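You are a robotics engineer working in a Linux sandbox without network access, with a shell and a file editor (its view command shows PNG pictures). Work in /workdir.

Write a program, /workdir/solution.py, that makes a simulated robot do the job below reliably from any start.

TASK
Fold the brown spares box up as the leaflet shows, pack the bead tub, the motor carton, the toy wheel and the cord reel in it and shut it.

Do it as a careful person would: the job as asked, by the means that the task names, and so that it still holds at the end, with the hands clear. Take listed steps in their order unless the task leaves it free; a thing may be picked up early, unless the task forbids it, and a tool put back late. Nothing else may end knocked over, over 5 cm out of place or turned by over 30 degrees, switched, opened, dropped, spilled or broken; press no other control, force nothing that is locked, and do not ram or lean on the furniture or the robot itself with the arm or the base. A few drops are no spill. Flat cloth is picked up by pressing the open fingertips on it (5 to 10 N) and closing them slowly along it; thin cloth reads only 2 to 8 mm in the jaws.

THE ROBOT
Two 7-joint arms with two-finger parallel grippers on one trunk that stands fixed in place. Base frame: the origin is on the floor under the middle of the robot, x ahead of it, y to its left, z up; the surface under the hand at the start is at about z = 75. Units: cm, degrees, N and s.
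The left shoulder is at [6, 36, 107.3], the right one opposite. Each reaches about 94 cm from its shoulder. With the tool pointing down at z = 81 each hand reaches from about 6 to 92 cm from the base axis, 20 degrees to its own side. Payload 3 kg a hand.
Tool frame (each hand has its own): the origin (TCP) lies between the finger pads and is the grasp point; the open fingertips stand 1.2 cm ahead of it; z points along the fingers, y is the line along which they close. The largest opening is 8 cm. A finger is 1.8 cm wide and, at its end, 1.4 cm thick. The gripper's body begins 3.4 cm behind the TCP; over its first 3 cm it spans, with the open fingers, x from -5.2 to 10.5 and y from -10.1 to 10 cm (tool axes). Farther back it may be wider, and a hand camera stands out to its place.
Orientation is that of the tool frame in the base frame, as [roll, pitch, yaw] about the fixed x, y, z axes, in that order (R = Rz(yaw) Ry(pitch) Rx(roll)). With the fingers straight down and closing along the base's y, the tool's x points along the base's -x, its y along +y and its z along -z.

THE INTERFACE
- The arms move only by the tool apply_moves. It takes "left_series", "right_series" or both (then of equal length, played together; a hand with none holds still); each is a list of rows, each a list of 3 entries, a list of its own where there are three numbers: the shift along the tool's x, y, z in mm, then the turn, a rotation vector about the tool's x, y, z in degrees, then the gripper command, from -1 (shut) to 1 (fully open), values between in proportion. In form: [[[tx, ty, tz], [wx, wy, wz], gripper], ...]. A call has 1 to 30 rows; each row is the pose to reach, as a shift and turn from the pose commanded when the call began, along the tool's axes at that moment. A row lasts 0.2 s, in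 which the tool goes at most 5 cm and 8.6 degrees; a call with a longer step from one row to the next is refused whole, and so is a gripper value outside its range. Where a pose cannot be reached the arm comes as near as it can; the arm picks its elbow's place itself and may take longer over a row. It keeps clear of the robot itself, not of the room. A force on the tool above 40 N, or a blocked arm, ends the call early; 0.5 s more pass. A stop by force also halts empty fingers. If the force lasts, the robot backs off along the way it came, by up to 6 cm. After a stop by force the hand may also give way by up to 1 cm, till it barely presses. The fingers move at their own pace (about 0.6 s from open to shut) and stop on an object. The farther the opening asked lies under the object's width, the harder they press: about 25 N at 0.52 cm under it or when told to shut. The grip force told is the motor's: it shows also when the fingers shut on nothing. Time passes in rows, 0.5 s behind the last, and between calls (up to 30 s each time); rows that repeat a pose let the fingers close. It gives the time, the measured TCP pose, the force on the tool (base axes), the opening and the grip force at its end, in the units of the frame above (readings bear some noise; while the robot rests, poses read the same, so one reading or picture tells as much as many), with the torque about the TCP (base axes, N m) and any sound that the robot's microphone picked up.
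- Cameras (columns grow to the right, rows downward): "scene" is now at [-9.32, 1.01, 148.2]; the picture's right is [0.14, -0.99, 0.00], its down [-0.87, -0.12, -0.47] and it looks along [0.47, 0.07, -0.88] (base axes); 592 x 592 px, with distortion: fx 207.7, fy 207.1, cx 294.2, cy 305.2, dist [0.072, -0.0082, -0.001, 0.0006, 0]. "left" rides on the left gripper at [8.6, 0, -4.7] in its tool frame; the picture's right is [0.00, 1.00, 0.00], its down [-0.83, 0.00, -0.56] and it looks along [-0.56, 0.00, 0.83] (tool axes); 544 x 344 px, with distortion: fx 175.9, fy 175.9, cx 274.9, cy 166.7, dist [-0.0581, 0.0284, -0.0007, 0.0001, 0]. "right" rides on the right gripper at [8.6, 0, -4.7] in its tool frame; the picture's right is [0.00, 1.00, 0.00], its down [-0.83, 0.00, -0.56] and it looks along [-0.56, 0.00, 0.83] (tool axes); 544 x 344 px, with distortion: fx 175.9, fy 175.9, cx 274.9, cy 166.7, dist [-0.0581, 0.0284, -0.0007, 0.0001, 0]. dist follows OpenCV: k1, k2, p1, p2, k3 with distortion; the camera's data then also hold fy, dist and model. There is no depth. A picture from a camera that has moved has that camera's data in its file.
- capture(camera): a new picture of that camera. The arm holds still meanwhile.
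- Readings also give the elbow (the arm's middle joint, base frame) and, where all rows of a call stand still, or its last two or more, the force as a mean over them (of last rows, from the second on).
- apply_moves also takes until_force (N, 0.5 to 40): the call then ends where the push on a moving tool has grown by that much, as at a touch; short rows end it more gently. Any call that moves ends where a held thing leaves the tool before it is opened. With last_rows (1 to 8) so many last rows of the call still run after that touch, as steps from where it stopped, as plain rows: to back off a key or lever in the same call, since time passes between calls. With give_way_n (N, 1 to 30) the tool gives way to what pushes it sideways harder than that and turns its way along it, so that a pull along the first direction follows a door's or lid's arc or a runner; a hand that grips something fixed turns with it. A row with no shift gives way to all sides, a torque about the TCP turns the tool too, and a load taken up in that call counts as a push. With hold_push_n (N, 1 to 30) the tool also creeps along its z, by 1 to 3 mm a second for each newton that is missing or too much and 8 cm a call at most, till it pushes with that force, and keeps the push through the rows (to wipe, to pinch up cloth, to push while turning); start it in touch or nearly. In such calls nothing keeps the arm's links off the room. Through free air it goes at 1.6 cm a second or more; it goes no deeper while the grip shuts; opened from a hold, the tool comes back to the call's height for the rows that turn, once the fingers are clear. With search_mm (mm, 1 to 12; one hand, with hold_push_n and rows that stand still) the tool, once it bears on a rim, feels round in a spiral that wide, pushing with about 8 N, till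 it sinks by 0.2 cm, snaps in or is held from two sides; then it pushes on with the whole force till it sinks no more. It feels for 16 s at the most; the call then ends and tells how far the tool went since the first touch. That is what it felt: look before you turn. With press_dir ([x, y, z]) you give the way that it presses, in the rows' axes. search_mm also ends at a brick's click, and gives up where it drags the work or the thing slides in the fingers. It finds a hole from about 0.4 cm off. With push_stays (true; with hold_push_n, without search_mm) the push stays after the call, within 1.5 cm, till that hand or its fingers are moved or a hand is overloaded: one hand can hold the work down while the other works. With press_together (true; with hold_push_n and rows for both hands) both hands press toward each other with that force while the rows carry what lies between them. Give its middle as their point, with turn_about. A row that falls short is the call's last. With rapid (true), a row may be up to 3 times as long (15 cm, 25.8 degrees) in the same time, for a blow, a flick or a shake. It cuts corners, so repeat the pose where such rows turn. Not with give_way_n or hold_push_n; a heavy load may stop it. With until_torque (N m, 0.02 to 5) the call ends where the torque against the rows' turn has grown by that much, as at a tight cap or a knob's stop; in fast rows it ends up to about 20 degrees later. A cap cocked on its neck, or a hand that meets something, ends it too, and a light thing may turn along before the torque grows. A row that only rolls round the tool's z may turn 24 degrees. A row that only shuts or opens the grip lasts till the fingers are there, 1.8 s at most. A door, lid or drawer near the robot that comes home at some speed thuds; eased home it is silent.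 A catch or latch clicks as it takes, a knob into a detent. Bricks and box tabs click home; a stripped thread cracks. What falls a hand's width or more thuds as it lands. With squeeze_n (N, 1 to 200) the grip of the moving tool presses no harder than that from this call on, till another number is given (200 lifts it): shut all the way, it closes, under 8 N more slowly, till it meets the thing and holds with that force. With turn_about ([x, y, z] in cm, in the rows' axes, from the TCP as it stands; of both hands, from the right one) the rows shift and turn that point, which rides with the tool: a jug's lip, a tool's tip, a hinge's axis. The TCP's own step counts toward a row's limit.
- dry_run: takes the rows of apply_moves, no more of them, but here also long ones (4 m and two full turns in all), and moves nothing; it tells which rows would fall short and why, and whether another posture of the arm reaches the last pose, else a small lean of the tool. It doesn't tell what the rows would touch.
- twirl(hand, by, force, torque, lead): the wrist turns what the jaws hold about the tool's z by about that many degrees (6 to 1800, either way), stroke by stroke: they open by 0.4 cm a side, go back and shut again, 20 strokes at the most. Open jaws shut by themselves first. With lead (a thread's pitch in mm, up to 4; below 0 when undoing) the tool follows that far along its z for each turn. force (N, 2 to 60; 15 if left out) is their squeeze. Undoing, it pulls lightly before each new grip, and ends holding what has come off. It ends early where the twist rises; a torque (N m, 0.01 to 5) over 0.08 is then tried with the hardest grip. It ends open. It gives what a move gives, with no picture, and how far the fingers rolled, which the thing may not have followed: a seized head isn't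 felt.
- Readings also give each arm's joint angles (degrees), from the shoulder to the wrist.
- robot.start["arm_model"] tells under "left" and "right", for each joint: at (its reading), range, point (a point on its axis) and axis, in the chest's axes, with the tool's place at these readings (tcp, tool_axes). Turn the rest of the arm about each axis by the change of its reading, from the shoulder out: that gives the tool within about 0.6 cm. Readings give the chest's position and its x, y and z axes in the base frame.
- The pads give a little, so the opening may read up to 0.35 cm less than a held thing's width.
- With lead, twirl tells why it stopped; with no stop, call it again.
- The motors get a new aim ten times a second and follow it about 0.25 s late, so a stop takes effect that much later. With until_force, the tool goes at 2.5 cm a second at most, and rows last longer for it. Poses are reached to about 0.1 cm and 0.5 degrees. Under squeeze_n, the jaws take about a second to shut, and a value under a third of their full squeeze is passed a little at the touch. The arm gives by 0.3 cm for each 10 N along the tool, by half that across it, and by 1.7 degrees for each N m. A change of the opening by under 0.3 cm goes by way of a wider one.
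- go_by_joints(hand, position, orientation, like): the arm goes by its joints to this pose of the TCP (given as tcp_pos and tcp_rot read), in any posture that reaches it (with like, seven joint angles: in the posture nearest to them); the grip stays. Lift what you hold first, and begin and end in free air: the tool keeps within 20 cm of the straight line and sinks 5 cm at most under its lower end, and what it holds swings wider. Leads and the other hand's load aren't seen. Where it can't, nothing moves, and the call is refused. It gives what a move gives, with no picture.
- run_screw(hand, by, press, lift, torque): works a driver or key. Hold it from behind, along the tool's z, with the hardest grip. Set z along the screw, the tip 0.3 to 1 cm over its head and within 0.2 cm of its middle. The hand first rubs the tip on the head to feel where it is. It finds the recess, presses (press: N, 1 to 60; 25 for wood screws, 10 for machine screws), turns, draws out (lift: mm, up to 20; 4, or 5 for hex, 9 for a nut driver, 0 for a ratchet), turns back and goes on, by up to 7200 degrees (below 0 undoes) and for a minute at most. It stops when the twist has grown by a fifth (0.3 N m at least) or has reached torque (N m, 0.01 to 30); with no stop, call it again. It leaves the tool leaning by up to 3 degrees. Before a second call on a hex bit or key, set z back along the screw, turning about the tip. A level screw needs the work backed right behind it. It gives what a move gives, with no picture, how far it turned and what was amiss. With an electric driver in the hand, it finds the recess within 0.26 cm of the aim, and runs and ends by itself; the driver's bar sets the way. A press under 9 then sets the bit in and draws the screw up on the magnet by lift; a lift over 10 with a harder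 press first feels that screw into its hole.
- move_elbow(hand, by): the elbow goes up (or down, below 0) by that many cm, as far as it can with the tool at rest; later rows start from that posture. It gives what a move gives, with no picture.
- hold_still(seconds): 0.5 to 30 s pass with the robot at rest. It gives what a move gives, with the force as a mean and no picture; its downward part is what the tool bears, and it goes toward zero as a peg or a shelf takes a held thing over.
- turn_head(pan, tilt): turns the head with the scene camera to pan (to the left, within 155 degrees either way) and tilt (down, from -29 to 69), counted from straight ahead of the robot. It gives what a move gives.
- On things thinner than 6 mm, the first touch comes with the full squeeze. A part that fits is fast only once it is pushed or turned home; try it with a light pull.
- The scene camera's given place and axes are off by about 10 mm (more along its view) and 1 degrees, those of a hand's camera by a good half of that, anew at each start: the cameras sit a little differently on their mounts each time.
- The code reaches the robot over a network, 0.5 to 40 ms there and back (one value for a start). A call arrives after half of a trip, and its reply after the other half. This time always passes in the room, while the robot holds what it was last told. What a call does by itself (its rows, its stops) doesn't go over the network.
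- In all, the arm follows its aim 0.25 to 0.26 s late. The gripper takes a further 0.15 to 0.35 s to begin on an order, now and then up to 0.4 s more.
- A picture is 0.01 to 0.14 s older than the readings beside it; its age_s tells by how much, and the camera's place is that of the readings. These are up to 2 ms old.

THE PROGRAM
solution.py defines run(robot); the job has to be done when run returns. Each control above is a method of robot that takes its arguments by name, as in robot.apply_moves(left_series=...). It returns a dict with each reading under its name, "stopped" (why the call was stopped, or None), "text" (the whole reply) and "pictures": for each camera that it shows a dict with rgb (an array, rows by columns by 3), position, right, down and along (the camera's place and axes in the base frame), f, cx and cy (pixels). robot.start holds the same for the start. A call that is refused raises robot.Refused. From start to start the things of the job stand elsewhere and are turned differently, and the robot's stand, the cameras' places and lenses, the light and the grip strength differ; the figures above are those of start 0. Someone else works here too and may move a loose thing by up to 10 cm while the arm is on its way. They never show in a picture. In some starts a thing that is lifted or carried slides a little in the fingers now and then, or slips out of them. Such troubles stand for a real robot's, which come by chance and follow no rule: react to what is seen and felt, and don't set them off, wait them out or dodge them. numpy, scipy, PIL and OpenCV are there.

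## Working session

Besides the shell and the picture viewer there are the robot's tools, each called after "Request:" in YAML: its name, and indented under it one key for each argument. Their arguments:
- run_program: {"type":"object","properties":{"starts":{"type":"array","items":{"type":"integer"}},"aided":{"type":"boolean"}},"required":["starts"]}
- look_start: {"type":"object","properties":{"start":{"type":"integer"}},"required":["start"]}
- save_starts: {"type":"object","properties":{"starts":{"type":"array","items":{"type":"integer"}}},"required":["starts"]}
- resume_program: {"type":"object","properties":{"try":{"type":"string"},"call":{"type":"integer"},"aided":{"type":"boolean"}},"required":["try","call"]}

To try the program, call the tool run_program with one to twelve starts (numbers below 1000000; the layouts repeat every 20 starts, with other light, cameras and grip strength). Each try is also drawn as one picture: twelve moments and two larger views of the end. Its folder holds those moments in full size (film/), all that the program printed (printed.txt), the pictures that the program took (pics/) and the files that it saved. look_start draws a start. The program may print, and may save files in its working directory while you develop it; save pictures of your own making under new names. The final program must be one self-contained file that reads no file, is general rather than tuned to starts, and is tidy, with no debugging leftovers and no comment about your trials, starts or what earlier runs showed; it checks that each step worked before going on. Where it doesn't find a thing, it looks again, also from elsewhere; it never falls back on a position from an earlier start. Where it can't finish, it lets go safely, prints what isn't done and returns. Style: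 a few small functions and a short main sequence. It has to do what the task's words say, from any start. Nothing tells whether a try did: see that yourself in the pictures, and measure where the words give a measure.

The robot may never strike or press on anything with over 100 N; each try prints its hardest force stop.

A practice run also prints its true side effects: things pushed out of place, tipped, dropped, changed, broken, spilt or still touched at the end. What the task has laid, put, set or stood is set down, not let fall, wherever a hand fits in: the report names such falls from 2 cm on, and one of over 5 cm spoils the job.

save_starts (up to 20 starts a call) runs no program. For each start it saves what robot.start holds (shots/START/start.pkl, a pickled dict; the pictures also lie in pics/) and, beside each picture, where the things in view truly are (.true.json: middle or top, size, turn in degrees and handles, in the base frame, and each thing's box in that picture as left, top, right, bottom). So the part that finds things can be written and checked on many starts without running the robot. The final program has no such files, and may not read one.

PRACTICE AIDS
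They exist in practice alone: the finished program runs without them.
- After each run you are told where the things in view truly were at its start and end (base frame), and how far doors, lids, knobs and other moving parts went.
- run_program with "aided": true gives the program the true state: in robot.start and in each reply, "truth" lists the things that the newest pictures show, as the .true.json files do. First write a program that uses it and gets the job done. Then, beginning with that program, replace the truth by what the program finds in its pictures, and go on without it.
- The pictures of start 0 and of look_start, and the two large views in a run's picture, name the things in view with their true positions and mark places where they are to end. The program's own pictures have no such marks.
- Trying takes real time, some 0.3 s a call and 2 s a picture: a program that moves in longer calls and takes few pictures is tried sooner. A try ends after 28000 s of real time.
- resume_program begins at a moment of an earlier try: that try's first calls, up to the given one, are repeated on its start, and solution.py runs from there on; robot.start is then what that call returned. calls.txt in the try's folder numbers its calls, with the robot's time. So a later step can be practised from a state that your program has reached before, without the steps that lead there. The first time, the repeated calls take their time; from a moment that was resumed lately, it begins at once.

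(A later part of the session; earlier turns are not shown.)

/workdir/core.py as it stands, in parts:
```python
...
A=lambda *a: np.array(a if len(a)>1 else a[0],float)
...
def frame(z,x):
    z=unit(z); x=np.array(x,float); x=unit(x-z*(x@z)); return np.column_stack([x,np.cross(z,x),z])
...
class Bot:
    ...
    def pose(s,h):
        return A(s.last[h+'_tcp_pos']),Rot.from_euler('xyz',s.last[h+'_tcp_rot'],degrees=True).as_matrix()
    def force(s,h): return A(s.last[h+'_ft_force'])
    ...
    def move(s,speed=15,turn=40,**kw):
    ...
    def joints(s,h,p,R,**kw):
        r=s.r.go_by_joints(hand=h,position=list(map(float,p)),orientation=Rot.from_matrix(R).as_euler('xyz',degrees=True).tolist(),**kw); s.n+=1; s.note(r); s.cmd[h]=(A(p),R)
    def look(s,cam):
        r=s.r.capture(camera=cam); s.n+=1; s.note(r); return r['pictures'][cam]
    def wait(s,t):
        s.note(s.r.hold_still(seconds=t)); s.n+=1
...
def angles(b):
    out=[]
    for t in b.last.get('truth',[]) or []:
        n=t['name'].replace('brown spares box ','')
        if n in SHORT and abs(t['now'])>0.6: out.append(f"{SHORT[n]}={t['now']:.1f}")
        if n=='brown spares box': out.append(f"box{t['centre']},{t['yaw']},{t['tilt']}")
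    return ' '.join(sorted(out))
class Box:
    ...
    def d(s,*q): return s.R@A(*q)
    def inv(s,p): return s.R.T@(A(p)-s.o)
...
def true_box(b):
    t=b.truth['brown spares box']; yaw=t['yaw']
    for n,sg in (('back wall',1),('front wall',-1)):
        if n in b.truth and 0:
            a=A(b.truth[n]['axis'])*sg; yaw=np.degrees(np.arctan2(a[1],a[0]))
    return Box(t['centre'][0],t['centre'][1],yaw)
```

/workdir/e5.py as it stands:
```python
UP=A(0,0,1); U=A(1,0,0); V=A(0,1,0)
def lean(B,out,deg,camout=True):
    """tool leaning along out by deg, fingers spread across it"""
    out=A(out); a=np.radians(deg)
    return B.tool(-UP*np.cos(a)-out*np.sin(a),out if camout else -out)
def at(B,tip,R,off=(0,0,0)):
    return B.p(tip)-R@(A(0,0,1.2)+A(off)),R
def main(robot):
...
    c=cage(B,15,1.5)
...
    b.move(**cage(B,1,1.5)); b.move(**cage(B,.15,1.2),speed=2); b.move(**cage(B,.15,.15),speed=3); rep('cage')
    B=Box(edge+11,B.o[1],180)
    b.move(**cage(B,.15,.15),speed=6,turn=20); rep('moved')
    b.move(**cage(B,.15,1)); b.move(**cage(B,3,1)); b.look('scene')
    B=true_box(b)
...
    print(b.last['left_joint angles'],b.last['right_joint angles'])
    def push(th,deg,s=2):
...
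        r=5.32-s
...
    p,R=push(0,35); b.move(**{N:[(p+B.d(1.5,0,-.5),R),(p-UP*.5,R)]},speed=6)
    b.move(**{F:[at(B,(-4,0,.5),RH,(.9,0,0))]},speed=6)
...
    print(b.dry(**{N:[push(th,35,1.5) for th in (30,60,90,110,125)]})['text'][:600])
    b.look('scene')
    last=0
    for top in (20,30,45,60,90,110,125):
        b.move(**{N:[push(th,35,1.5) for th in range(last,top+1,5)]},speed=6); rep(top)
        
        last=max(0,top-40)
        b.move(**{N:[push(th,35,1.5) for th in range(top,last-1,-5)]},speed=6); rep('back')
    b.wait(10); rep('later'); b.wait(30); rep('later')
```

View /workdir/v/a.png

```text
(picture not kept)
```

```bash
cd /workdir && python3 - <<'EOF'
s=open('e5.py').read()
s=s.replace("N,F='left','right'","N,F='right','left'")
s=s.replace("lean(B,U,0))],F","lean(B,U,0,False))],F")
s=s.replace("b.move(**{N:c[N]}); b.joints(F,*c[F][0]);","""b.move(turn=43,left=[(A(50,25,100),frame(-UP,(0,1,0))),c[F][0]],right=[(A(40,-25,100),frame(-UP,(0,-1,0))),c[N][0]],speed=25);""")
s=s.replace("RA=lean(B,U,35)","RA=lean(B,U,35,False)").replace("R=lean(B,U,deg); e=","R=lean(B,U,deg,False); e=").replace("(-.9,0,-s)","(.9,0,-s)").replace("R,(-.9,0,0))\n    p,R","R,(.9,0,0))\n    p,R").replace("RA,(-.9,0,0)","RA,(.9,0,0)")
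s=s.replace("rep('hold')","rep('hold'); print(b.last['right_joint angles'])")
s=s.replace("(20,30,45,60,90,110,125)","(20,30,45,60,90,110,125)").replace("b.wait(2); rep('held')","")
s=s.replace("        b.look('scene')\n    b.wait","    b.wait")
s=s.replace("print(b.n,tag,'N',B.inv(b.pose(N)[0]),B.R.T@b.force(N),'F',B.inv(b.pose(F)[0]),B.R.T@b.force(F),angles(b),b.last['t'])","print(b.n,tag,'N',B.inv(b.pose(N)[0]).round(1),(B.R.T@b.force(N)).round(1),'F',(B.R.T@b.force(F)).round(),angles(b),b.last['t'])")
open('e5.py','w').write(s)
EOF
cat core.py e5.py > solution.py; cat e5.py | sed -n 8,30p
```

```text
def main(robot):
    b=Bot(robot); b.allow=1; B=true_box(b); N,F='right','left'; edge=24.9
    def rep(tag): print(b.n,tag,'N',B.inv(b.pose(N)[0]).round(1),(B.R.T@b.force(N)).round(1),'F',(B.R.T@b.force(F)).round(),angles(b),b.last['t'])
    def cage(B,z,gap): return {N:[at(B,(13.97+.9+gap,4,z),lean(B,U,0,False))],F:[at(B,(-13.97-.9-gap,4,z),lean(B,-U,0))]}
    c=cage(B,15,1.5)
    b.move(turn=43,left=[(A(50,25,100),frame(-UP,(0,1,0))),c[F][0]],right=[(A(40,-25,100),frame(-UP,(0,-1,0))),c[N][0]],speed=25); print(b.last['left_joint angles'],b.last['right_joint angles'])
    b.move(**cage(B,1,1.5)); b.move(**cage(B,.15,1.2),speed=2); b.move(**cage(B,.15,.15),speed=3); rep('cage')
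    B=Box(edge+11,B.o[1],180)
    b.move(**cage(B,.15,.15),speed=6,turn=20); rep('moved')
    b.move(**cage(B,.15,1)); b.move(**cage(B,3,1)); b.look('scene')
    B=true_box(b)
    RH=lean(B,-U,15); RA=lean(B,U,35,False)
    b.move(**{F:[at(B,(-4,0,3),RH,(.9,0,0))],N:[at(B,(16,0,3),RA,(.9,0,0))]}); rep('ready')
    print(b.last['left_joint angles'],b.last['right_joint angles'])
    def push(th,deg,s=2):
        R=lean(B,U,deg,False); e=A(8.65+5.32*np.cos(np.radians(th))+.15*np.sin(np.radians(th)),0,.15+5.32*np.sin(np.radians(th))-.15*np.cos(np.radians(th)))
        if th<=90-deg: return at(B,e,R,(.9,0,-s))
        r=5.32-s
        return at(B,(8.65+r*np.cos(np.radians(th))+.15*np.sin(np.radians(th)),0,.15+r*np.sin(np.radians(th))-.15*np.cos(np.radians(th))),R,(.9,0,0))
    p,R=push(0,35); b.move(**{N:[(p+B.d(1.5,0,-.5),R),(p-UP*.5,R)]},speed=6)
    b.move(**{F:[at(B,(-4,0,.5),RH,(.9,0,0))]},speed=6)
    b.move(**{F:[(None,),(None,),(None,)]},hold_push_n=22,press_dir=list(RH.T@-UP),push_stays=True); rep('hold'); print(b.last['right_joint angles'])
    print(b.dry(**{N:[push(th,35,1.5) for th in (30,60,90,110,125)]})['text'][:600])
```

Request:
run_program:
  starts: [19]
  aided: true

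```text
start 19: the program ran to its end; ended at 95 s after 30 calls; force stops 0; side effects: spares is still touched; spares right side is still touched; picture: runs/020_start19/film.png
truly, at the start (base frame, cm): brown spares box middle [43.0, 5.1, 75.1], turned 178.0 degrees; bead tub middle [36.4, 36.9, 76.3], turned -175.0 degrees; brown spares box inside top [43.0, 4.9, 75.3], turned 178.0 degrees; motor carton middle [49.3, 29.8, 76.3], turned 25.0 degrees; toy wheel middle [61.5, -30.0, 76.0], turned -68.0 degrees; cord reel middle [35.8, -35.2, 76.3], turned -31.0 degrees; brown spares box left lid wing middle [52.6, -16.7, 75.1], turned to 0.0 degrees (shut 90.0, open 0.0); brown spares box lid flap middle [42.1, -25.9, 75.1], turned to 0.0 degrees (shut 90.0, open 0.0); leaflet middle [73.6, 10.3, 88.3], turned -100.0 degrees; brown spares box left front ear middle [54.5, 15.5, 75.1], turned to -0.0 degrees (shut 90.0, open 0.0); brown spares box lid middle [42.4, -16.1, 75.1], turned to 0.0 degrees (shut 90.0, open 0.0); brown spares box inner wall middle [43.4, 21.8, 75.1], turned to -0.0 degrees (shut 90.0, open 0.0); brown spares box left back ear middle [54.0, -6.0, 75.1], turned to 0.0 degrees (shut 90.0, open 0.0); brown spares box wall top middle [43.3, 18.9, 75.1], turned to -0.0 degrees (shut 90.0, open 0.0); brown spares box front wall middle [43.3, 15.9, 75.1], turned to -0.0 degrees (shut 90.0, open 0.0); brown spares box back wall middle [42.7, -5.8, 75.1], turned to -0.0 degrees (shut 90.0, open 0.0)
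truly, at the end (base frame, cm): brown spares box middle [36.4, 4.8, 75.1], turned -179.0 degrees; bead tub middle [36.4, 36.9, 76.3], turned -175.0 degrees; brown spares box inside top [36.4, 4.6, 75.3], turned -179.0 degrees; motor carton middle [49.3, 29.8, 76.3], turned 25.0 degrees; brown spares box right side middle [27.4, 4.6, 77.8], turned to 82.5 degrees (shut 90.0, open 0.0); brown spares box left side middle [47.7, 5.1, 75.2], turned to 0.2 degrees (shut 90.0, open 0.0); brown spares box right front ear middle [27.2, 15.4, 77.8], turned to 0.0 degrees (shut 90.0, open 0.0); brown spares box right back ear middle [27.7, -6.1, 77.8], turned to 0.0 degrees (shut 90.0, open 0.0); brown spares box back wall middle [36.6, -6.0, 75.1], turned to 0.1 degrees (shut 90.0, open 0.0); brown spares box front wall middle [36.2, 15.6, 75.1], turned to 0.0 degrees (shut 90.0, open 0.0); brown spares box left back ear middle [47.9, -5.7, 75.2], turned to 0.1 degrees (shut 90.0, open 0.0); brown spares box left front ear middle [47.5, 15.8, 75.2], turned to 0.0 degrees (shut 90.0, open 0.0); brown spares box wall top middle [36.1, 18.6, 75.2], turned to -0.0 degrees (shut 90.0, open 0.0); brown spares box inner wall middle [36.0, 21.6, 75.2], turned to -0.0 degrees (shut 90.0, open 0.0); brown spares box lid middle [36.9, -16.3, 75.2], turned to -0.0 degrees (shut 90.0, open 0.0); brown spares box right lid wing middle [26.6, -16.9, 75.2], turned to 0.0 degrees (shut 90.0, open 0.0)
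truly, parts that move: brown spares box left lid wing turns from 90 (shut) to 0 (open) degrees: 0 at the start, 0 to 0 on the way, 0 at the end; brown spares box lid flap turns from 90 (shut) to 0 (open) degrees: 0 at the start, 0 to 0 on the way, 0 at the end; brown spares box left front ear turns from 90 (shut) to 0 (open) degrees: -0 at the start, -0 to -0 on the way, 0 at the end; brown spares box lid turns from 90 (shut) to 0 (open) degrees: 0 at the start, -0.1 to 0 on the way, -0 at the end; brown spares box inner wall turns from 90 (shut) to 0 (open) degrees: -0 at the start, -0 to -0 on the way, -0 at the end; brown spares box left back ear turns from 90 (shut) to 0 (open) degrees: 0 at the start, 0 to 0.1 on the way, 0.1 at the end; brown spares box wall top turns from 90 (shut) to 0 (open) degrees: -0 at the start, -0 to -0 on the way, -0 at the end; brown spares box front wall turns from 90 (shut) to 0 (open) degrees: -0 at the start, -0 to -0 on the way, 0 at the end
[20.6, 27.0, 14.3, 106.5, -8.9, 47.4, -142.5] [51.3, -4.1, 10.3, 150.5, 0.9, 33.5, -117.4]
4 cage N [15.1  4.   1.3] [0.4 0.7 0.1] F [1. 1. 0.] box[43.0, 5.1, 75.1],178.0,0 10.1
5 moved N [15.1  4.   1.3] [-0.1  0.1  0.8] F [-0. -0. -0.] box[36.1, 4.9, 75.2],-179.0,0 11.8
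9 ready N [17.5 -0.   3.5] [ 0.4  0.5 -0.1] F [-1. -0. -1.] box[36.1, 4.9, 75.2],-179.0,0 15.1
[16.5, 23.0, 22.5, 136.7, 1.4, 33.6, -141.9] [119.0, 24.4, -38.9, 145.9, -65.3, 21.8, -34.8]
  off by right 1.82
12 hold N [16.   0.  -1.2] [-0.3 -0.1 -0.1] F [ 7. -5. 24.] box[36.1, 4.9, 75.1],-179.0,0 18.9
[117.7, 36.0, -39.4, 141.4, -68.7, 13.9, -28.3]
every row is in reach
15 20 N [14.3  0.1  1.1] [ 1.   0.8 -3.2] F [ 3. -3. 22.] RS=17.9 box[36.2, 4.9, 75.1],-179.0,0 20.8
16 back N [14.5  0.  -0.6] [ 0.4  0.4 -0.2] F [ 4. -2. 21.] RS=4.9 box[36.3, 4.9, 75.1],-179.0,0 22.3
17 30 N [14.   0.1  1.9] [ 3.1  0.6 -1.9] F [ 3. -3. 21.] RS=26.5 box[36.3, 4.8, 75.1],-179.0,0 24.2
18 back N [14.5  0.  -0.7] [-0.3 -0.2  0.5] F [ 3. -2. 21.] RS=9.8 box[36.3, 4.8, 75.1],-179.0,0 26.2
19 45 N [13.3  0.1  3.1] [ 3.8 -0.1 -2.7] F [ 2. -2. 21.] RS=40.6 box[36.4, 4.8, 75.1],-179.0,0 28.7
20 back N [14.6  0.  -0.3] [-0.6 -0.1 -0.3] F [ 1. -2. 22.] RS=17.2 box[36.4, 4.8, 75.1],-179.0,0 31.0
21 60 N [12.3 -0.   4. ] [4.7 1.3 0.7] F [ 1. -2. 22.] RS=55.7 box[36.4, 4.8, 75.1],-179.0,0 34.0
22 back N [14.2 -0.   1.1] [-0.1 -0.1 -0.3] F [ 1. -2. 23.] RS=25.4 box[36.4, 4.8, 75.1],-179.0,0 36.3
23 90 N [10.4 -0.   4.5] [5.1 0.2 1.3] F [ 2. -1. 23.] RS=83.8 box[36.4, 4.8, 75.1],-179.0,0 39.9
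24 back N [12.7 -0.1  3.5] [ 0.4 -0.4 -0.2] F [ 1. -2. 22.] RS=48.6 box[36.4, 4.8, 75.1],-179.0,0 42.2
25 110 N [ 9.  -0.1  4.4] [ 2.6 -0.   1.6] F [ 0. -2. 23.] RS=104.5 box[36.4, 4.8, 75.1],-179.0,0 45.3
26 back N [11.5  0.   4.2] [ 0.8  0.2 -1.3] F [ 1. -2. 23.] RS=67.0 box[36.4, 4.8, 75.1],-179.0,0 48.4
27 125 N [8.  0.  3.9] [ 2.  -0.   3.8] F [ 0. -2. 22.] RS=121.0 box[36.4, 4.8, 75.1],-179.0,0 51.4
28 back N [10.4 -0.   4.5] [ 1.3  0.2 -0.6] F [ 1. -2. 24.] RS=82.7 box[36.4, 4.8, 75.1],-179.0,0 53.7
29 later N [10.4 -0.   4.5] [ 2.  -0.7  0.2] F [ 0. -2. 24.] RS=82.7 box[36.4, 4.8, 75.1],-179.0,0 64.2
30 later N [10.4 -0.   4.5] [ 0.9  0.4 -0.3] F [ 1. -1. 23.] RS=82.5 box[36.4, 4.8, 75.1],-179.0,0 94.8
```

```bash
cd /workdir && python3 - <<'EOF'
s=open('e5.py').read()
s=s[:s.index("    def push(th,deg")]
s=s.replace("(-4,0,3)","(-5,0,3)")
s+='''    def push(th,deg=None,r=4.2):
        if deg is None: deg=np.interp(th,(60,130),(32,10))
        R=lean(B,U,deg,False); t=np.radians(th); w=A(np.cos(t),0,np.sin(t)); n=A(-np.sin(t),0,np.cos(t)); o=A(8.65,0,.15)-.15*n
        if th<=90-deg: return at(B,o+5.32*w,R,(.9,0,r-5.32))
        return at(B,o+r*w,R,(.9*np.sign(B.d(n)@R[:,0]),0,0))
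    p,R=push(0); b.move(**{N:[(p+B.d(1,0,0),R),(p-UP*.2,R)]},speed=6)
    b.move(**{F:[at(B,(-5,0,.5),RH,(.9,0,0))]},speed=6)
    b.move(**{F:[(None,),(None,),(None,)]},hold_push_n=22,press_dir=list(RH.T@-UP),push_stays=True); rep('hold')
    last=0
    def ang(): return b.truth['right side']['now']
    for top,hold in ((95,0),(95,0),(95,10),(95,30),(125,0),(125,10),(145,0),(145,10),(165,0),(165,10)):
        b.move(**{N:[push(th) for th in range(last,top+1,5)]},speed=10); a=ang()
        if hold: b.wait(hold)
        b.move(**{N:[(None,)]*4}); f=A(b.last['right_mean force']); a2=ang()
        last=25
        b.move(**{N:[push(th) for th in range(top,last-1,-10)]},speed=10); a3=ang()
        b.wait(4); print(top,hold,'held',a,a2,'force',f,'free',a3,ang(),angles(b)[-32:],b.last['t'])
    b.wait(30); print(ang())
'''
open('e5.py','w').write(s)
EOF
cat core.py e5.py > solution.py
```

```text
(no output)
```

Request:
run_program:
  starts: [19]
  aided: true

```text
start 19: the program ran to its end; ended at 248 s after 58 calls; force stops 0; side effects: spares is still touched; spares right side is still touched; picture: runs/021_start19/film.png
truly, at the start (base frame, cm): brown spares box middle [43.0, 5.1, 75.1], turned 178.0 degrees; bead tub middle [36.4, 36.9, 76.3], turned -175.0 degrees; brown spares box inside top [43.0, 4.9, 75.3], turned 178.0 degrees; motor carton middle [49.3, 29.8, 76.3], turned 25.0 degrees; toy wheel middle [61.5, -30.0, 76.0], turned -68.0 degrees; cord reel middle [35.8, -35.2, 76.3], turned -31.0 degrees; brown spares box left lid wing middle [52.6, -16.7, 75.1], turned to 0.0 degrees (shut 90.0, open 0.0); brown spares box lid flap middle [42.1, -25.9, 75.1], turned to 0.0 degrees (shut 90.0, open 0.0); leaflet middle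 [73.6, 10.3, 88.3], turned -100.0 degrees; brown spares box left front ear middle [54.5, 15.5, 75.1], turned to -0.0 degrees (shut 90.0, open 0.0); brown spares box lid middle [42.4, -16.1, 75.1], turned to 0.0 degrees (shut 90.0, open 0.0); brown spares box inner wall middle [43.4, 21.8, 75.1], turned to -0.0 degrees (shut 90.0, open 0.0); brown spares box left back ear middle [54.0, -6.0, 75.1], turned to 0.0 degrees (shut 90.0, open 0.0); brown spares box wall top middle [43.3, 18.9, 75.1], turned to -0.0 degrees (shut 90.0, open 0.0); brown spares box front wall middle [43.3, 15.9, 75.1], turned to -0.0 degrees (shut 90.0, open 0.0); brown spares box back wall middle [42.7, -5.8, 75.1], turned to -0.0 degrees (shut 90.0, open 0.0)
truly, at the end (base frame, cm): brown spares box middle [36.4, 4.6, 75.1], turned -179.0 degrees; bead tub middle [36.4, 36.9, 76.3], turned -175.0 degrees; brown spares box inside top [36.4, 4.5, 75.3], turned -179.0 degrees; motor carton middle [49.3, 29.8, 76.3], turned 25.0 degrees; cord reel middle [35.8, -35.2, 76.3], turned -31.0 degrees; brown spares box right side middle [28.9, 4.5, 77.6], turned to 114.1 degrees (shut 90.0, open 0.0); brown spares box left side middle [47.8, 4.9, 75.2], turned to 0.6 degrees (shut 90.0, open 0.0); brown spares box right front ear middle [28.6, 15.2, 77.6], turned to 0.0 degrees (shut 90.0, open 0.0); brown spares box right back ear middle [29.1, -6.3, 77.6], turned to 0.0 degrees (shut 90.0, open 0.0); brown spares box back wall middle [36.7, -6.2, 75.1], turned to 0.1 degrees (shut 90.0, open 0.0); brown spares box front wall middle [36.2, 15.5, 75.2], turned to 0.0 degrees (shut 90.0, open 0.0); brown spares box left back ear middle [48.0, -5.9, 75.2], turned to 0.0 degrees (shut 90.0, open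 0.0); brown spares box left front ear middle [47.5, 15.6, 75.2], turned to 0.0 degrees (shut 90.0, open 0.0); brown spares box wall top middle [36.1, 18.4, 75.2], turned to -0.0 degrees (shut 90.0, open 0.0); brown spares box inner wall middle [36.1, 21.4, 75.2], turned to -0.0 degrees (shut 90.0, open 0.0); brown spares box lid middle [36.9, -16.5, 75.2], turned to -0.1 degrees (shut 90.0, open 0.0)
truly, parts that move: brown spares box left lid wing turns from 90 (shut) to 0 (open) degrees: 0 at the start, 0 to 0 on the way, 0 at the end; brown spares box lid flap turns from 90 (shut) to 0 (open) degrees: 0 at the start, 0 to 0 on the way, -0 at the end; brown spares box left front ear turns from 90 (shut) to 0 (open) degrees: -0 at the start, -0 to -0 on the way, 0 at the end; brown spares box lid turns from 90 (shut) to 0 (open) degrees: 0 at the start, -0.1 to 0 on the way, -0.1 at the end; brown spares box inner wall turns from 90 (shut) to 0 (open) degrees: -0 at the start, -0 to -0 on the way, -0 at the end; brown spares box left back ear turns from 90 (shut) to 0 (open) degrees: 0 at the start, 0 to 0.1 on the way, 0 at the end; brown spares box wall top turns from 90 (shut) to 0 (open) degrees: -0 at the start, -0 to -0 on the way, -0 at the end; brown spares box front wall turns from 90 (shut) to 0 (open) degrees: -0 at the start, -0 to -0 on the way, 0 at the end
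[20.5, 27.1, 14.4, 106.3, -8.9, 47.9, -142.8] [51.5, -4.1, 10.3, 150.5, 1.0, 33.7, -117.2]
4 cage N [15.1  4.   1.3] [-0.2  0.4 -0.3] F [-0.  0. -1.] box[43.0, 5.1, 75.1],178.0,0 8.7
5 moved N [15.1  4.1  1.3] [1.  0.1 0.1] F [ 0. -1. -0.] box[36.1, 4.8, 75.1],-179.0,0 10.5
9 ready N [17.4 -0.   3.5] [ 0.3  0.3 -0.6] F [0. 0. 0.] box[36.1, 4.8, 75.2],-179.0,0 13.5
[16.9, 23.7, 21.6, 135.1, 0.8, 34.4, -142.2] [119.7, 24.6, -39.9, 146.1, -65.3, 21.1, -35.0]
12 hold N [14.8  0.1 -0.6] [-0.4  0.3 -0.6] F [ 7. -5. 22.] box[36.1, 4.8, 75.1],-179.0,0 17.3
95 0 held 0.0 0.0 force [-3.14  0.24 -0.37] free 0.0 0.0 .7 box[36.4, 4.7, 75.1],-179.0,0 30.0
95 0 held 0.0 0.0 force [-3.25 -0.24 -0.47] free 0.0 0.0 .7 box[36.4, 4.7, 75.1],-179.0,0 41.5
95 10 held 0.0 0.0 force [-2.62  0.06  0.51] free 0.0 0.0 .7 box[36.4, 4.7, 75.1],-179.0,0 63.6
95 30 held 0.0 0.0 force [-2.22 -0.06  0.26] free 0.0 0.0 .7 box[36.4, 4.7, 75.1],-179.0,0 105.7
125 0 held 0.0 0.0 force [-3.   -0.16  0.82] free 0.0 0.0 box[36.4, 4.7, 75.1],-179.0,0 119.0
125 10 held 0.0 0.0 force [-2.57 -0.09  0.58] free 0.0 0.0 box[36.4, 4.6, 75.1],-179.0,0 142.9
  off by right 1.32
145 0 held 0.0 0.0 force [-1.85 -0.37  1.05] free 0.0 0.0 box[36.4, 4.6, 75.1],-179.0,0 156.9
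  off by right 1.54
145 10 held 0.0 0.0 force [-2.37 -0.12  1.32] free 0.0 0.0 box[36.4, 4.6, 75.1],-179.0,0 181.2
  off by right 2.81
165 0 held 0.0 0.0 force [-2.   -0.18  2.  ] free 0.0 0.0 box[36.4, 4.6, 75.1],-179.0,0 195.3
  off by right 3.34
165 10 held 0.0 0.0 force [-2.05  0.32  1.01] free 0.0 0.0 box[36.4, 4.6, 75.1],-179.0,0 217.4
0.0
```

```bash
cd /workdir && sed -n 1,16p runs/021*/calls.txt | cut -c1-150; python3 - <<'EOF'
s=open('e5.py').read()
a=s.index("    def cage"); c=s.index("    def push(th,deg"); d=s.index("    p,R=push(0)"); e=s.index("    last=0")
s=s[:a]+"    b.look('scene'); B=true_box(b)\n"+s[c:d]+s[e:]
s=s.replace("b.allow=1; B=true_box(b);","b.allow=1;").replace("angles(b)[-32:],","")
s=s.replace("((95,0),(95,0),(95,10),(95,30),(125,0),(125,10),(145,0),(145,10),(165,0),(165,10))","((95,0),(95,0),(95,10),(110,0),(125,0),(125,0),(125,5),(125,20),(135,0))")
open('e6.py','w').write(s)
EOF
cat core.py e6.py > solution.py
```

```text
1 5.1 s apply_moves
2 6.7 s apply_moves
3 7.8 s apply_moves
4 8.7 s apply_moves
5 10.5 s apply_moves
6 11.2 s apply_moves
7 11.9 s apply_moves
8 12.0 s capture
9 13.5 s apply_moves
10 15.1 s apply_moves
11 16.2 s apply_moves
12 17.3 s apply_moves
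13 21.9 s apply_moves
14 23.2 s apply_moves
15 25.4 s apply_moves
16 30.0 s hold_still
```

Request:
resume_program:
  try: "021_start19"
  call: 12
  aided: true

```text
start 19: the program ran to its end; ended at 200 s after 41 calls; force stops 0; side effects: spares is still touched; picture: runs/022_start19/film.png
truly, at the start (base frame, cm): brown spares box middle [43.0, 5.1, 75.1], turned 178.0 degrees; bead tub middle [36.4, 36.9, 76.3], turned -175.0 degrees; brown spares box inside top [43.0, 4.9, 75.3], turned 178.0 degrees; motor carton middle [49.3, 29.8, 76.3], turned 25.0 degrees; toy wheel middle [61.5, -30.0, 76.0], turned -68.0 degrees; cord reel middle [35.8, -35.2, 76.3], turned -31.0 degrees; brown spares box left lid wing middle [52.6, -16.7, 75.1], turned to 0.0 degrees (shut 90.0, open 0.0); brown spares box lid flap middle [42.1, -25.9, 75.1], turned to 0.0 degrees (shut 90.0, open 0.0); leaflet middle [73.6, 10.3, 88.3], turned -100.0 degrees; brown spares box left front ear middle [54.5, 15.5, 75.1], turned to -0.0 degrees (shut 90.0, open 0.0); brown spares box lid middle [42.4, -16.1, 75.1], turned to 0.0 degrees (shut 90.0, open 0.0); brown spares box inner wall middle [43.4, 21.8, 75.1], turned to -0.0 degrees (shut 90.0, open 0.0); brown spares box left back ear middle [54.0, -6.0, 75.1], turned to 0.0 degrees (shut 90.0, open 0.0); brown spares box wall top middle [43.3, 18.9, 75.1], turned to -0.0 degrees (shut 90.0, open 0.0); brown spares box front wall middle [43.3, 15.9, 75.1], turned to -0.0 degrees (shut 90.0, open 0.0); brown spares box back wall middle [42.7, -5.8, 75.1], turned to -0.0 degrees (shut 90.0, open 0.0)
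truly, at the end (base frame, cm): brown spares box middle [36.4, 4.7, 75.1], turned -179.0 degrees; bead tub middle [36.4, 36.9, 76.3], turned -175.0 degrees; brown spares box inside top [36.4, 4.5, 75.3], turned -179.0 degrees; motor carton middle [49.3, 29.8, 76.3], turned 25.0 degrees; toy wheel middle [61.5, -30.0, 76.0], turned -68.0 degrees; cord reel middle [35.8, -35.2, 76.3], turned -31.0 degrees; brown spares box right side middle [26.8, 4.4, 77.6], turned to 68.7 degrees (shut 90.0, open 0.0); brown spares box left side middle [47.7, 4.9, 75.2], turned to 0.7 degrees (shut 90.0, open 0.0); brown spares box back wall middle [36.7, -6.2, 75.1], turned to 0.1 degrees (shut 90.0, open 0.0); brown spares box front wall middle [36.2, 15.5, 75.2], turned to 0.0 degrees (shut 90.0, open 0.0); brown spares box right front ear middle [26.6, 15.2, 77.6], turned to 0.0 degrees (shut 90.0, open 0.0); brown spares box right back ear middle [27.1, -6.3, 77.6], turned to 0.0 degrees (shut 90.0, open 0.0); brown spares box left back ear middle [48.0, -5.8, 75.2], turned to 0.0 degrees (shut 90.0, open 0.0); brown spares box left front ear middle [47.5, 15.7, 75.2], turned to 0.0 degrees (shut 90.0, open 0.0); brown spares box wall top middle [36.1, 18.5, 75.2], turned to -0.0 degrees (shut 90.0, open 0.0); brown spares box inner wall middle [36.1, 21.4, 75.2], turned to -0.0 degrees (shut 90.0, open 0.0)
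truly, parts that move: brown spares box left lid wing turns from 90 (shut) to 0 (open) degrees: 0 at the start, 0 to 0 on the way, 0 at the end; brown spares box lid flap turns from 90 (shut) to 0 (open) degrees: 0 at the start, 0 to 0 on the way, -0 at the end; brown spares box left front ear turns from 90 (shut) to 0 (open) degrees: -0 at the start, -0 to -0 on the way, 0 at the end; brown spares box lid turns from 90 (shut) to 0 (open) degrees: 0 at the start, -0.1 to 0 on the way, -0.1 at the end; brown spares box inner wall turns from 90 (shut) to 0 (open) degrees: -0 at the start, -0 to -0 on the way, -0 at the end; brown spares box left back ear turns from 90 (shut) to 0 (open) degrees: 0 at the start, 0 to 0.1 on the way, 0 at the end; brown spares box wall top turns from 90 (shut) to 0 (open) degrees: -0 at the start, -0 to -0 on the way, -0 at the end; brown spares box front wall turns from 90 (shut) to 0 (open) degrees: -0 at the start, -0 to -0 on the way, 0 at the end
95 0 held 90.9 90.9 force [-3.31  0.03  0.28] free 47.2 47.2 30.0
95 0 held 90.8 90.9 force [-3.14 -0.09 -0.27] free 50.0 50.0 41.5
95 10 held 91.6 91.7 force [-2.81 -0.22 -0.36] free 53.1 53.1 63.7
110 0 held 105.4 105.4 force [-2.6  -0.17  0.35] free 58.1 58.1 76.0
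125 0 held 115.8 115.8 force [-2.59  0.09  1.2 ] free 64.2 64.2 89.4
125 0 held 116.3 116.4 force [-2.67  0.16  0.89] free 66.5 66.5 102.8
125 5 held 115.8 115.6 force [-2.2   0.08  1.  ] free 67.7 67.6 121.7
125 20 held 117.4 116.9 force [-1.77  0.    1.37] free 68.8 68.8 155.9
  off by right 0.71
135 0 held 115.4 115.4 force [-2.44  0.18  1.22] free 68.8 68.8 169.6
68.7
```

```bash
cd /workdir && cat > base.py <<'EOF'
import numpy as np, cv2, time
from scipy.spatial.transform import Rotation as Rot
np.set_printoptions(precision=1,suppress=True,linewidth=200)
A=lambda *a: np.array(a if len(a)>1 else a[0],float)
U,V,UP=np.eye(3)
sin=lambda d: np.sin(np.radians(d)); cos=lambda d: np.cos(np.radians(d))
def unit(v): v=np.array(v,float); return v/np.linalg.norm(v)
def rot(axis,deg): return Rot.from_rotvec(unit(axis)*np.radians(deg)).as_matrix()
def frame(z,x):
    z=unit(z); x=np.array(x,float); x=unit(x-z*(x@z)); return np.column_stack([x,np.cross(z,x),z])
class Abort(Exception): pass
def run(robot):
    try: main(robot)
    except Abort: print('aborted')
class Bot:
    def __init__(s,robot):
        s.r=robot; s.last=robot.start; s.cmd={}; s.w={}; s.n=0; s.truth={}; s.stops=0; s.allow=0
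        for h in ('left','right'):
            s.sync(h); s.w[h]=min(8,s.last[h+'_width']) if s.last[h+'_gripper_force']<5 else 0
        s.note(robot.start)
    def note(s,r):
        s.last={**s.last,**r}; s.n+=1
        for t in r.get('truth',[]) or []: s.truth[t['name'].replace('brown spares box ','')]=t
    def pose(s,h):
        return A(s.last[h+'_tcp_pos']),Rot.from_euler('xyz',s.last[h+'_tcp_rot'],degrees=True).as_matrix()
    def force(s,h): return A(s.last[h+'_ft_force'])
    def sync(s,h):
        p,R=s.pose(h); f=R.T@s.force(h)
        if np.linalg.norm(f)>2.5: p=p-R@(f*A(.015,.015,.03))
        s.cmd[h]=(p,R)
    def move(s,paths,speed=20,turn=42,**kw):
        cur={h:(*s.cmd[h],s.w[h]) for h in paths}; seq={h:[] for h in paths}
        for i in range(len(next(iter(paths.values())))):
            nxt={};n=1
            for h,path in paths.items():
                w=list(path[i])+[None]*3
                nxt[h]=p,R,g=[c if x is None else x for x,c in zip(w,cur[h])]
                n=max(n,np.linalg.norm(p-cur[h][0])/(speed*.2),np.degrees(Rot.from_matrix(cur[h][1].T@R).magnitude())/(turn*.2))
            n=int(np.ceil(n-1e-6))
            for h in paths:
                (p0,R0,g0),(p1,R1,g1)=cur[h],nxt[h]; w=Rot.from_matrix(R0.T@R1).as_rotvec()
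                for k in range(1,n+1): seq[h].append((p0+(p1-p0)*k/n,R0@Rot.from_rotvec(w*k/n).as_matrix(),g1))
            cur=nxt
        N=len(next(iter(seq.values())))
        for a in range(0,N,30):
            args={}
            for h in paths:
                p0,R0=s.cmd[h]
                args[h+'_series']=[[(R0.T@(p-p0)*10).tolist(),np.degrees(Rot.from_matrix(R0.T@R).as_rotvec()).tolist(),float(g/4-1)] for p,R,g in seq[h][a:a+30]]
            r=s.r.apply_moves(**args,**kw); s.note(r)
            for h in paths:
                p,R,g=seq[h][a:a+30][-1]; s.cmd[h]=(p,R); s.w[h]=g
                e=np.linalg.norm(s.pose(h)[0]-p); ea=np.degrees(Rot.from_matrix(s.pose(h)[1].T@R).magnitude())
                if r['stopped'] or 'hold_push_n' in kw or 'give_way_n' in kw: s.sync(h)
                elif e>.3+.04*np.linalg.norm(s.force(h)) or ea>4:
                    print('  off by',h,round(e,2),round(ea,1),s.last[h+'_joint angles']); s.sync(h)
            if r['stopped']:
                if 'until_force' not in kw or 'limit' in r['stopped']:
                    print('  STOP',s.n-1,r['stopped'][:90]); s.stops+=1
                    if s.stops>s.allow: raise Abort
                return r['stopped']
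    def grip(s,h,w,**kw): s.move({h:[(None,None,w)]},**kw)
    def press(s,h,n,rows=3):
        s.move({h:[()]*rows},hold_push_n=n,press_dir=list(s.cmd[h][1].T@-UP))
    def dry(s,paths):
        args={}
        for h,path in paths.items():
            p0,R0=s.cmd[h]
            args[h+'_series']=[[(R0.T@(w[0]-p0)*10).tolist(),np.degrees(Rot.from_matrix(R0.T@w[1]).as_rotvec()).tolist(),s.w[h]/4-1] for w in path]
        r=s.r.dry_run(**args); s.n+=1; return r['text']
    def joints(s,h,p,R,**kw):
        r=s.r.go_by_joints(hand=h,position=list(map(float,p)),orientation=Rot.from_matrix(R).as_euler('xyz',degrees=True).tolist(),**kw); s.note(r); s.cmd[h]=(A(p),R)
    def look(s,cam):
        r=s.r.capture(camera=cam); s.note(r); return r['pictures'][cam]
    def wait(s,t): s.note(s.r.hold_still(seconds=t))
SHORT={'left side':'LS','right side':'RS','left front ear':'LFE','right front ear':'RFE','left back ear':'LBE','right back ear':'RBE','front wall':'FW','wall top':'WT','inner wall':'IW','back wall':'BW','lid':'LID','left lid wing':'LW','right lid wing':'RW','lid flap':'FL'}
def angles(b):
    out=[]
    for t in b.last.get('truth',[]) or []:
        n=t['name'].replace('brown spares box ','')
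        if n in SHORT and abs(t['now'])>1: out.append(f"{SHORT[n]}={t['now']:.0f}")
        if n=='brown spares box': out.append(f"box{t['centre']},{t['yaw']:.0f},{t['tilt']}".replace(' ',''))
    return ' '.join(sorted(out))
class Box:
    """u toward the robot, v toward the lid; side=+1 with the lid on the robot's right"""
    def __init__(s,x,y,yaw,side,z=75.):
        s.o=A(x,y,z); s.yaw=yaw; s.side=side; s.M=rot(UP,yaw)@np.diag([-1.,-side,1.])
        s.F,s.L=('left','right') if side>0 else ('right','left')
    def p(s,*q): return s.o+s.M@A(*q)
    def d(s,*q): return s.M@A(*q)
    def inv(s,p): return s.M.T@(A(p)-s.o)
    def tool(s,p,z,x,*w): return (s.p(p),frame(s.d(z),s.d(x)),*w)
def true_box(b):
    t=b.truth['brown spares box']; yaw=t['yaw']; side=1 if abs(yaw)>90 else -1
    return Box(t['centre'][0],t['centre'][1],(yaw+90)%180-90,side)
def axes(cam,lean=0,out=None,roll=0):
    """finger direction z, camera direction x, and e from the inner to the outer finger"""
    out=np.cross(UP,cam) if out is None else out
    z=out*sin(roll)-UP*cos(roll)
    return z*cos(lean)-cam*sin(lean),cam*cos(lean)+z*sin(lean),out*cos(roll)+UP*sin(roll)
def tip(B,p,cam,lean=0,out=None,roll=0,w=None,off=0):
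    """pose whose lowest fingertip edge, shifted by off along e, is at p"""
    z,x,e=axes(cam,lean,out,roll)
    return B.tool(A(p)-1.2*z-.9*np.sign(lean)*x-off*e,z,x,w)
def rep(b,B,tag):
    print(b.n-1,tag,*[f"{n}{B.inv(b.pose(h)[0])}{(B.M.T@b.force(h)).round()}".replace('  ',' ') for n,h in (('F',B.F),('L',B.L))],angles(b),b.last['t'])
EOF
cat > steps.py <<'EOF'
def cage(B,z,gap):
    return {h:[tip(B,(s*(14.87+gap),4,z),U,w=8)] for h,s in ((B.L,1),(B.F,-1))}
def align(b,B,edge):
    b.move(cage(B,12,1.5),speed=25); b.move(cage(B,1,1.5)); b.move(cage(B,.15,1.2),speed=2); b.move(cage(B,.15,.15),speed=3)
    B=Box(edge+10.85,B.o[1],0,B.side)
    b.move(cage(B,.15,.15),speed=6,turn=20)
    b.move({h:cage(B,.15,1)[h]+cage(B,8,1)[h] for h in (B.F,B.L)})
    return B
def stroke(length,th,w,s0=2.1):
    """outer pad edge (d,z) and roll, with the panel at th and the inner finger just on the base"""
    s=np.interp(th,(30,90),(s0,1.35)); roll=0
    for _ in range(12):
        if th-roll<90: d,z=length*cos(th)+.15*sin(th)+s*sin(roll),.15+length*sin(th)-.15*cos(th)-s*cos(roll)
        else: d,z=(length-s)*cos(th)+.15*sin(th),.15+(length-s)*sin(th)-.15*cos(th)
        roll=np.degrees(np.arcsin((z-.38)/(w+1.4*(z>.38))))
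    return d,z,roll
def fold_path(B,o,out,cam,length,lean=0,top=152,hover=True,cap=99,w=7):
    """entry poses, fold poses and the base's height for each fold pose"""
    path=[];hs=[]
    for th in np.r_[0:30:5,30:top:8,top]:
        d,z,roll=stroke(length,th,w); h=max(0,.3-z-1.4*sin(roll)*(roll<0)) if hover else 0
        roll=min(roll,np.interp(th,(70,100),(20,cap)))
        path.append(tip(B,o+out*d+UP*(z+h),cam,lean,out,roll,w,w/2)); hs.append(h)
    d,z,roll=stroke(length,0,w); di=d-w*cos(roll)
    inner=lambda lift,roll,w: tip(B,o+out*di+UP*(.38+lift),cam,lean,out,roll,w,-w/2)
    return [inner(hs[0]+10,-6,8),inner(hs[0],-6,8),inner(hs[0]+.3*hover,roll-1,8)],path,hs
def leave(B,o,out,cam,length,lean=0,top=152,w=7):
    path=[]
    for th in np.r_[top-10:70:-15]:
        d,z,roll=stroke(length,th,w); path.append(tip(B,o+out*d+UP*z,cam,lean,out,0,w,w/2))
    return path+[tip(B,o+out*(d+.5)+UP*9,cam,lean,out,0,w,w/2)]
def near_wall(b,B):
    geo=(B,A(8.65,4,0),U,V,5.32)
    entry,path,_=fold_path(*geo,hover=False,cap=0)
    b.move({B.F:[tip(B,(0,-16.5,6),-V),tip(B,(0,-16.5,.7),-V)],B.L:[entry[0],entry[1]]},speed=15)
    b.press(B.F,22); b.move({B.L:[entry[2]]}); b.grip(B.L,7); rep(b,B,'in'); b.look('scene')
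    for k in (0,4,8,13):
        b.move({B.L:path[k:{0:4,4:8,8:13,13:99}[k]]},speed=6); rep(b,B,'fold')
    b.move({B.L:leave(*geo)},speed=8); b.move({B.F:[tip(B,(0,-16.5,8),-V)]}); b.look('scene'); rep(b,B,'free')
def pinch(B,o,out,cam,th,r=4.3,lean=0,w=None):
    z,x,e=axes(cam,lean,out,th-90); along=out*cos(th)+UP*sin(th)
    return B.tool(o+UP*.15+along*r,z,x,w)
def far_wall(b,B):
    hold=lambda h,th,r=4.3,w=None: pinch(B,A(8.65,6.3,h),U,V,th,r,15,w)
    b.move({B.L:[hold(0,88,9,5),hold(0,88)]}); b.grip(B.L,0); rep(b,B,'pinched')
    geo=(B,A(-8.65,-6,0),-U,-V,5.32,8)
    entry,path,hs=fold_path(*geo,cap=0)
    b.move({B.F:[entry[0]]*2,B.L:[hold(1.5,70),hold(hs[0],50)]},speed=15); b.look('scene'); rep(b,B,'lifted')
    b.move({B.F:entry[1:]},speed=10); b.grip(B.F,7); rep(b,B,'in'); b.look('scene')
    held=[hold(h,np.interp(h,(0,hs[0]),(70,50))) for h in hs]
    for k in (0,4,8,13):
        sl=slice(k,{0:4,4:8,8:13,13:99}[k])
        b.move({B.F:path[sl],B.L:held[sl]},speed=6); rep(b,B,'fold')
    b.move({B.F:leave(*geo)},speed=8)
    b.move({B.L:[hold(0,88)]}); b.grip(B.L,5); b.move({B.L:[hold(0,88,10)]}); b.look('scene'); rep(b,B,'free')
EOF
cat > m.py <<'EOF'
def main(robot):
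    b=Bot(robot); b.allow=1; B=true_box(b)
    B=align(b,B,24.9); rep(b,B,'aligned'); B=true_box(b)
    near_wall(b,B); B=true_box(b)
    far_wall(b,B)
EOF
cat base.py steps.py m.py > solution.py; python3 -c "
exec(open('solution.py').read())
for th in range(0,160,15): print(th,A(stroke(5.32,th,7)),A(stroke(4.35,th,7)))
print(fold_path(Box(0,0,0,1),A(0,0,0),U,V,5.32)[2][:8])"
```

```text
0 [  4.6  -2.  -19.7] [  3.6  -2.  -19.7]
15 [ 4.9 -0.7 -8.8] [  3.8  -0.9 -10.8]
30 [4.7 0.6 1.4] [ 3.8  0.1 -2.3]
45 [ 4.2  1.9 10.6] [3.4 1.2 5.7]
60 [ 3.3  3.  18.5] [ 2.7  2.2 12.2]
75 [ 2.2  3.8 24.4] [ 1.7  2.8 17.1]
90 [ 0.8  4.3 27.6] [ 0.6  3.2 19.8]
105 [-0.6  4.1 26.4] [-0.5  3.1 19. ]
120 [-1.9  3.7 23. ] [-1.4  2.8 16.9]
135 [-2.7  3.1 18.6] [-2.   2.4 13.8]
150 [-3.4  2.3 13. ] [-2.5  1.8  9.6]
[np.float64(2.7488057681431823), np.float64(2.24082131982716), np.float64(1.7257775242423752), np.float64(1.207776086369935), np.float64(0.6910492455509671), np.float64(0.17993360334951802), 0, 0]
```

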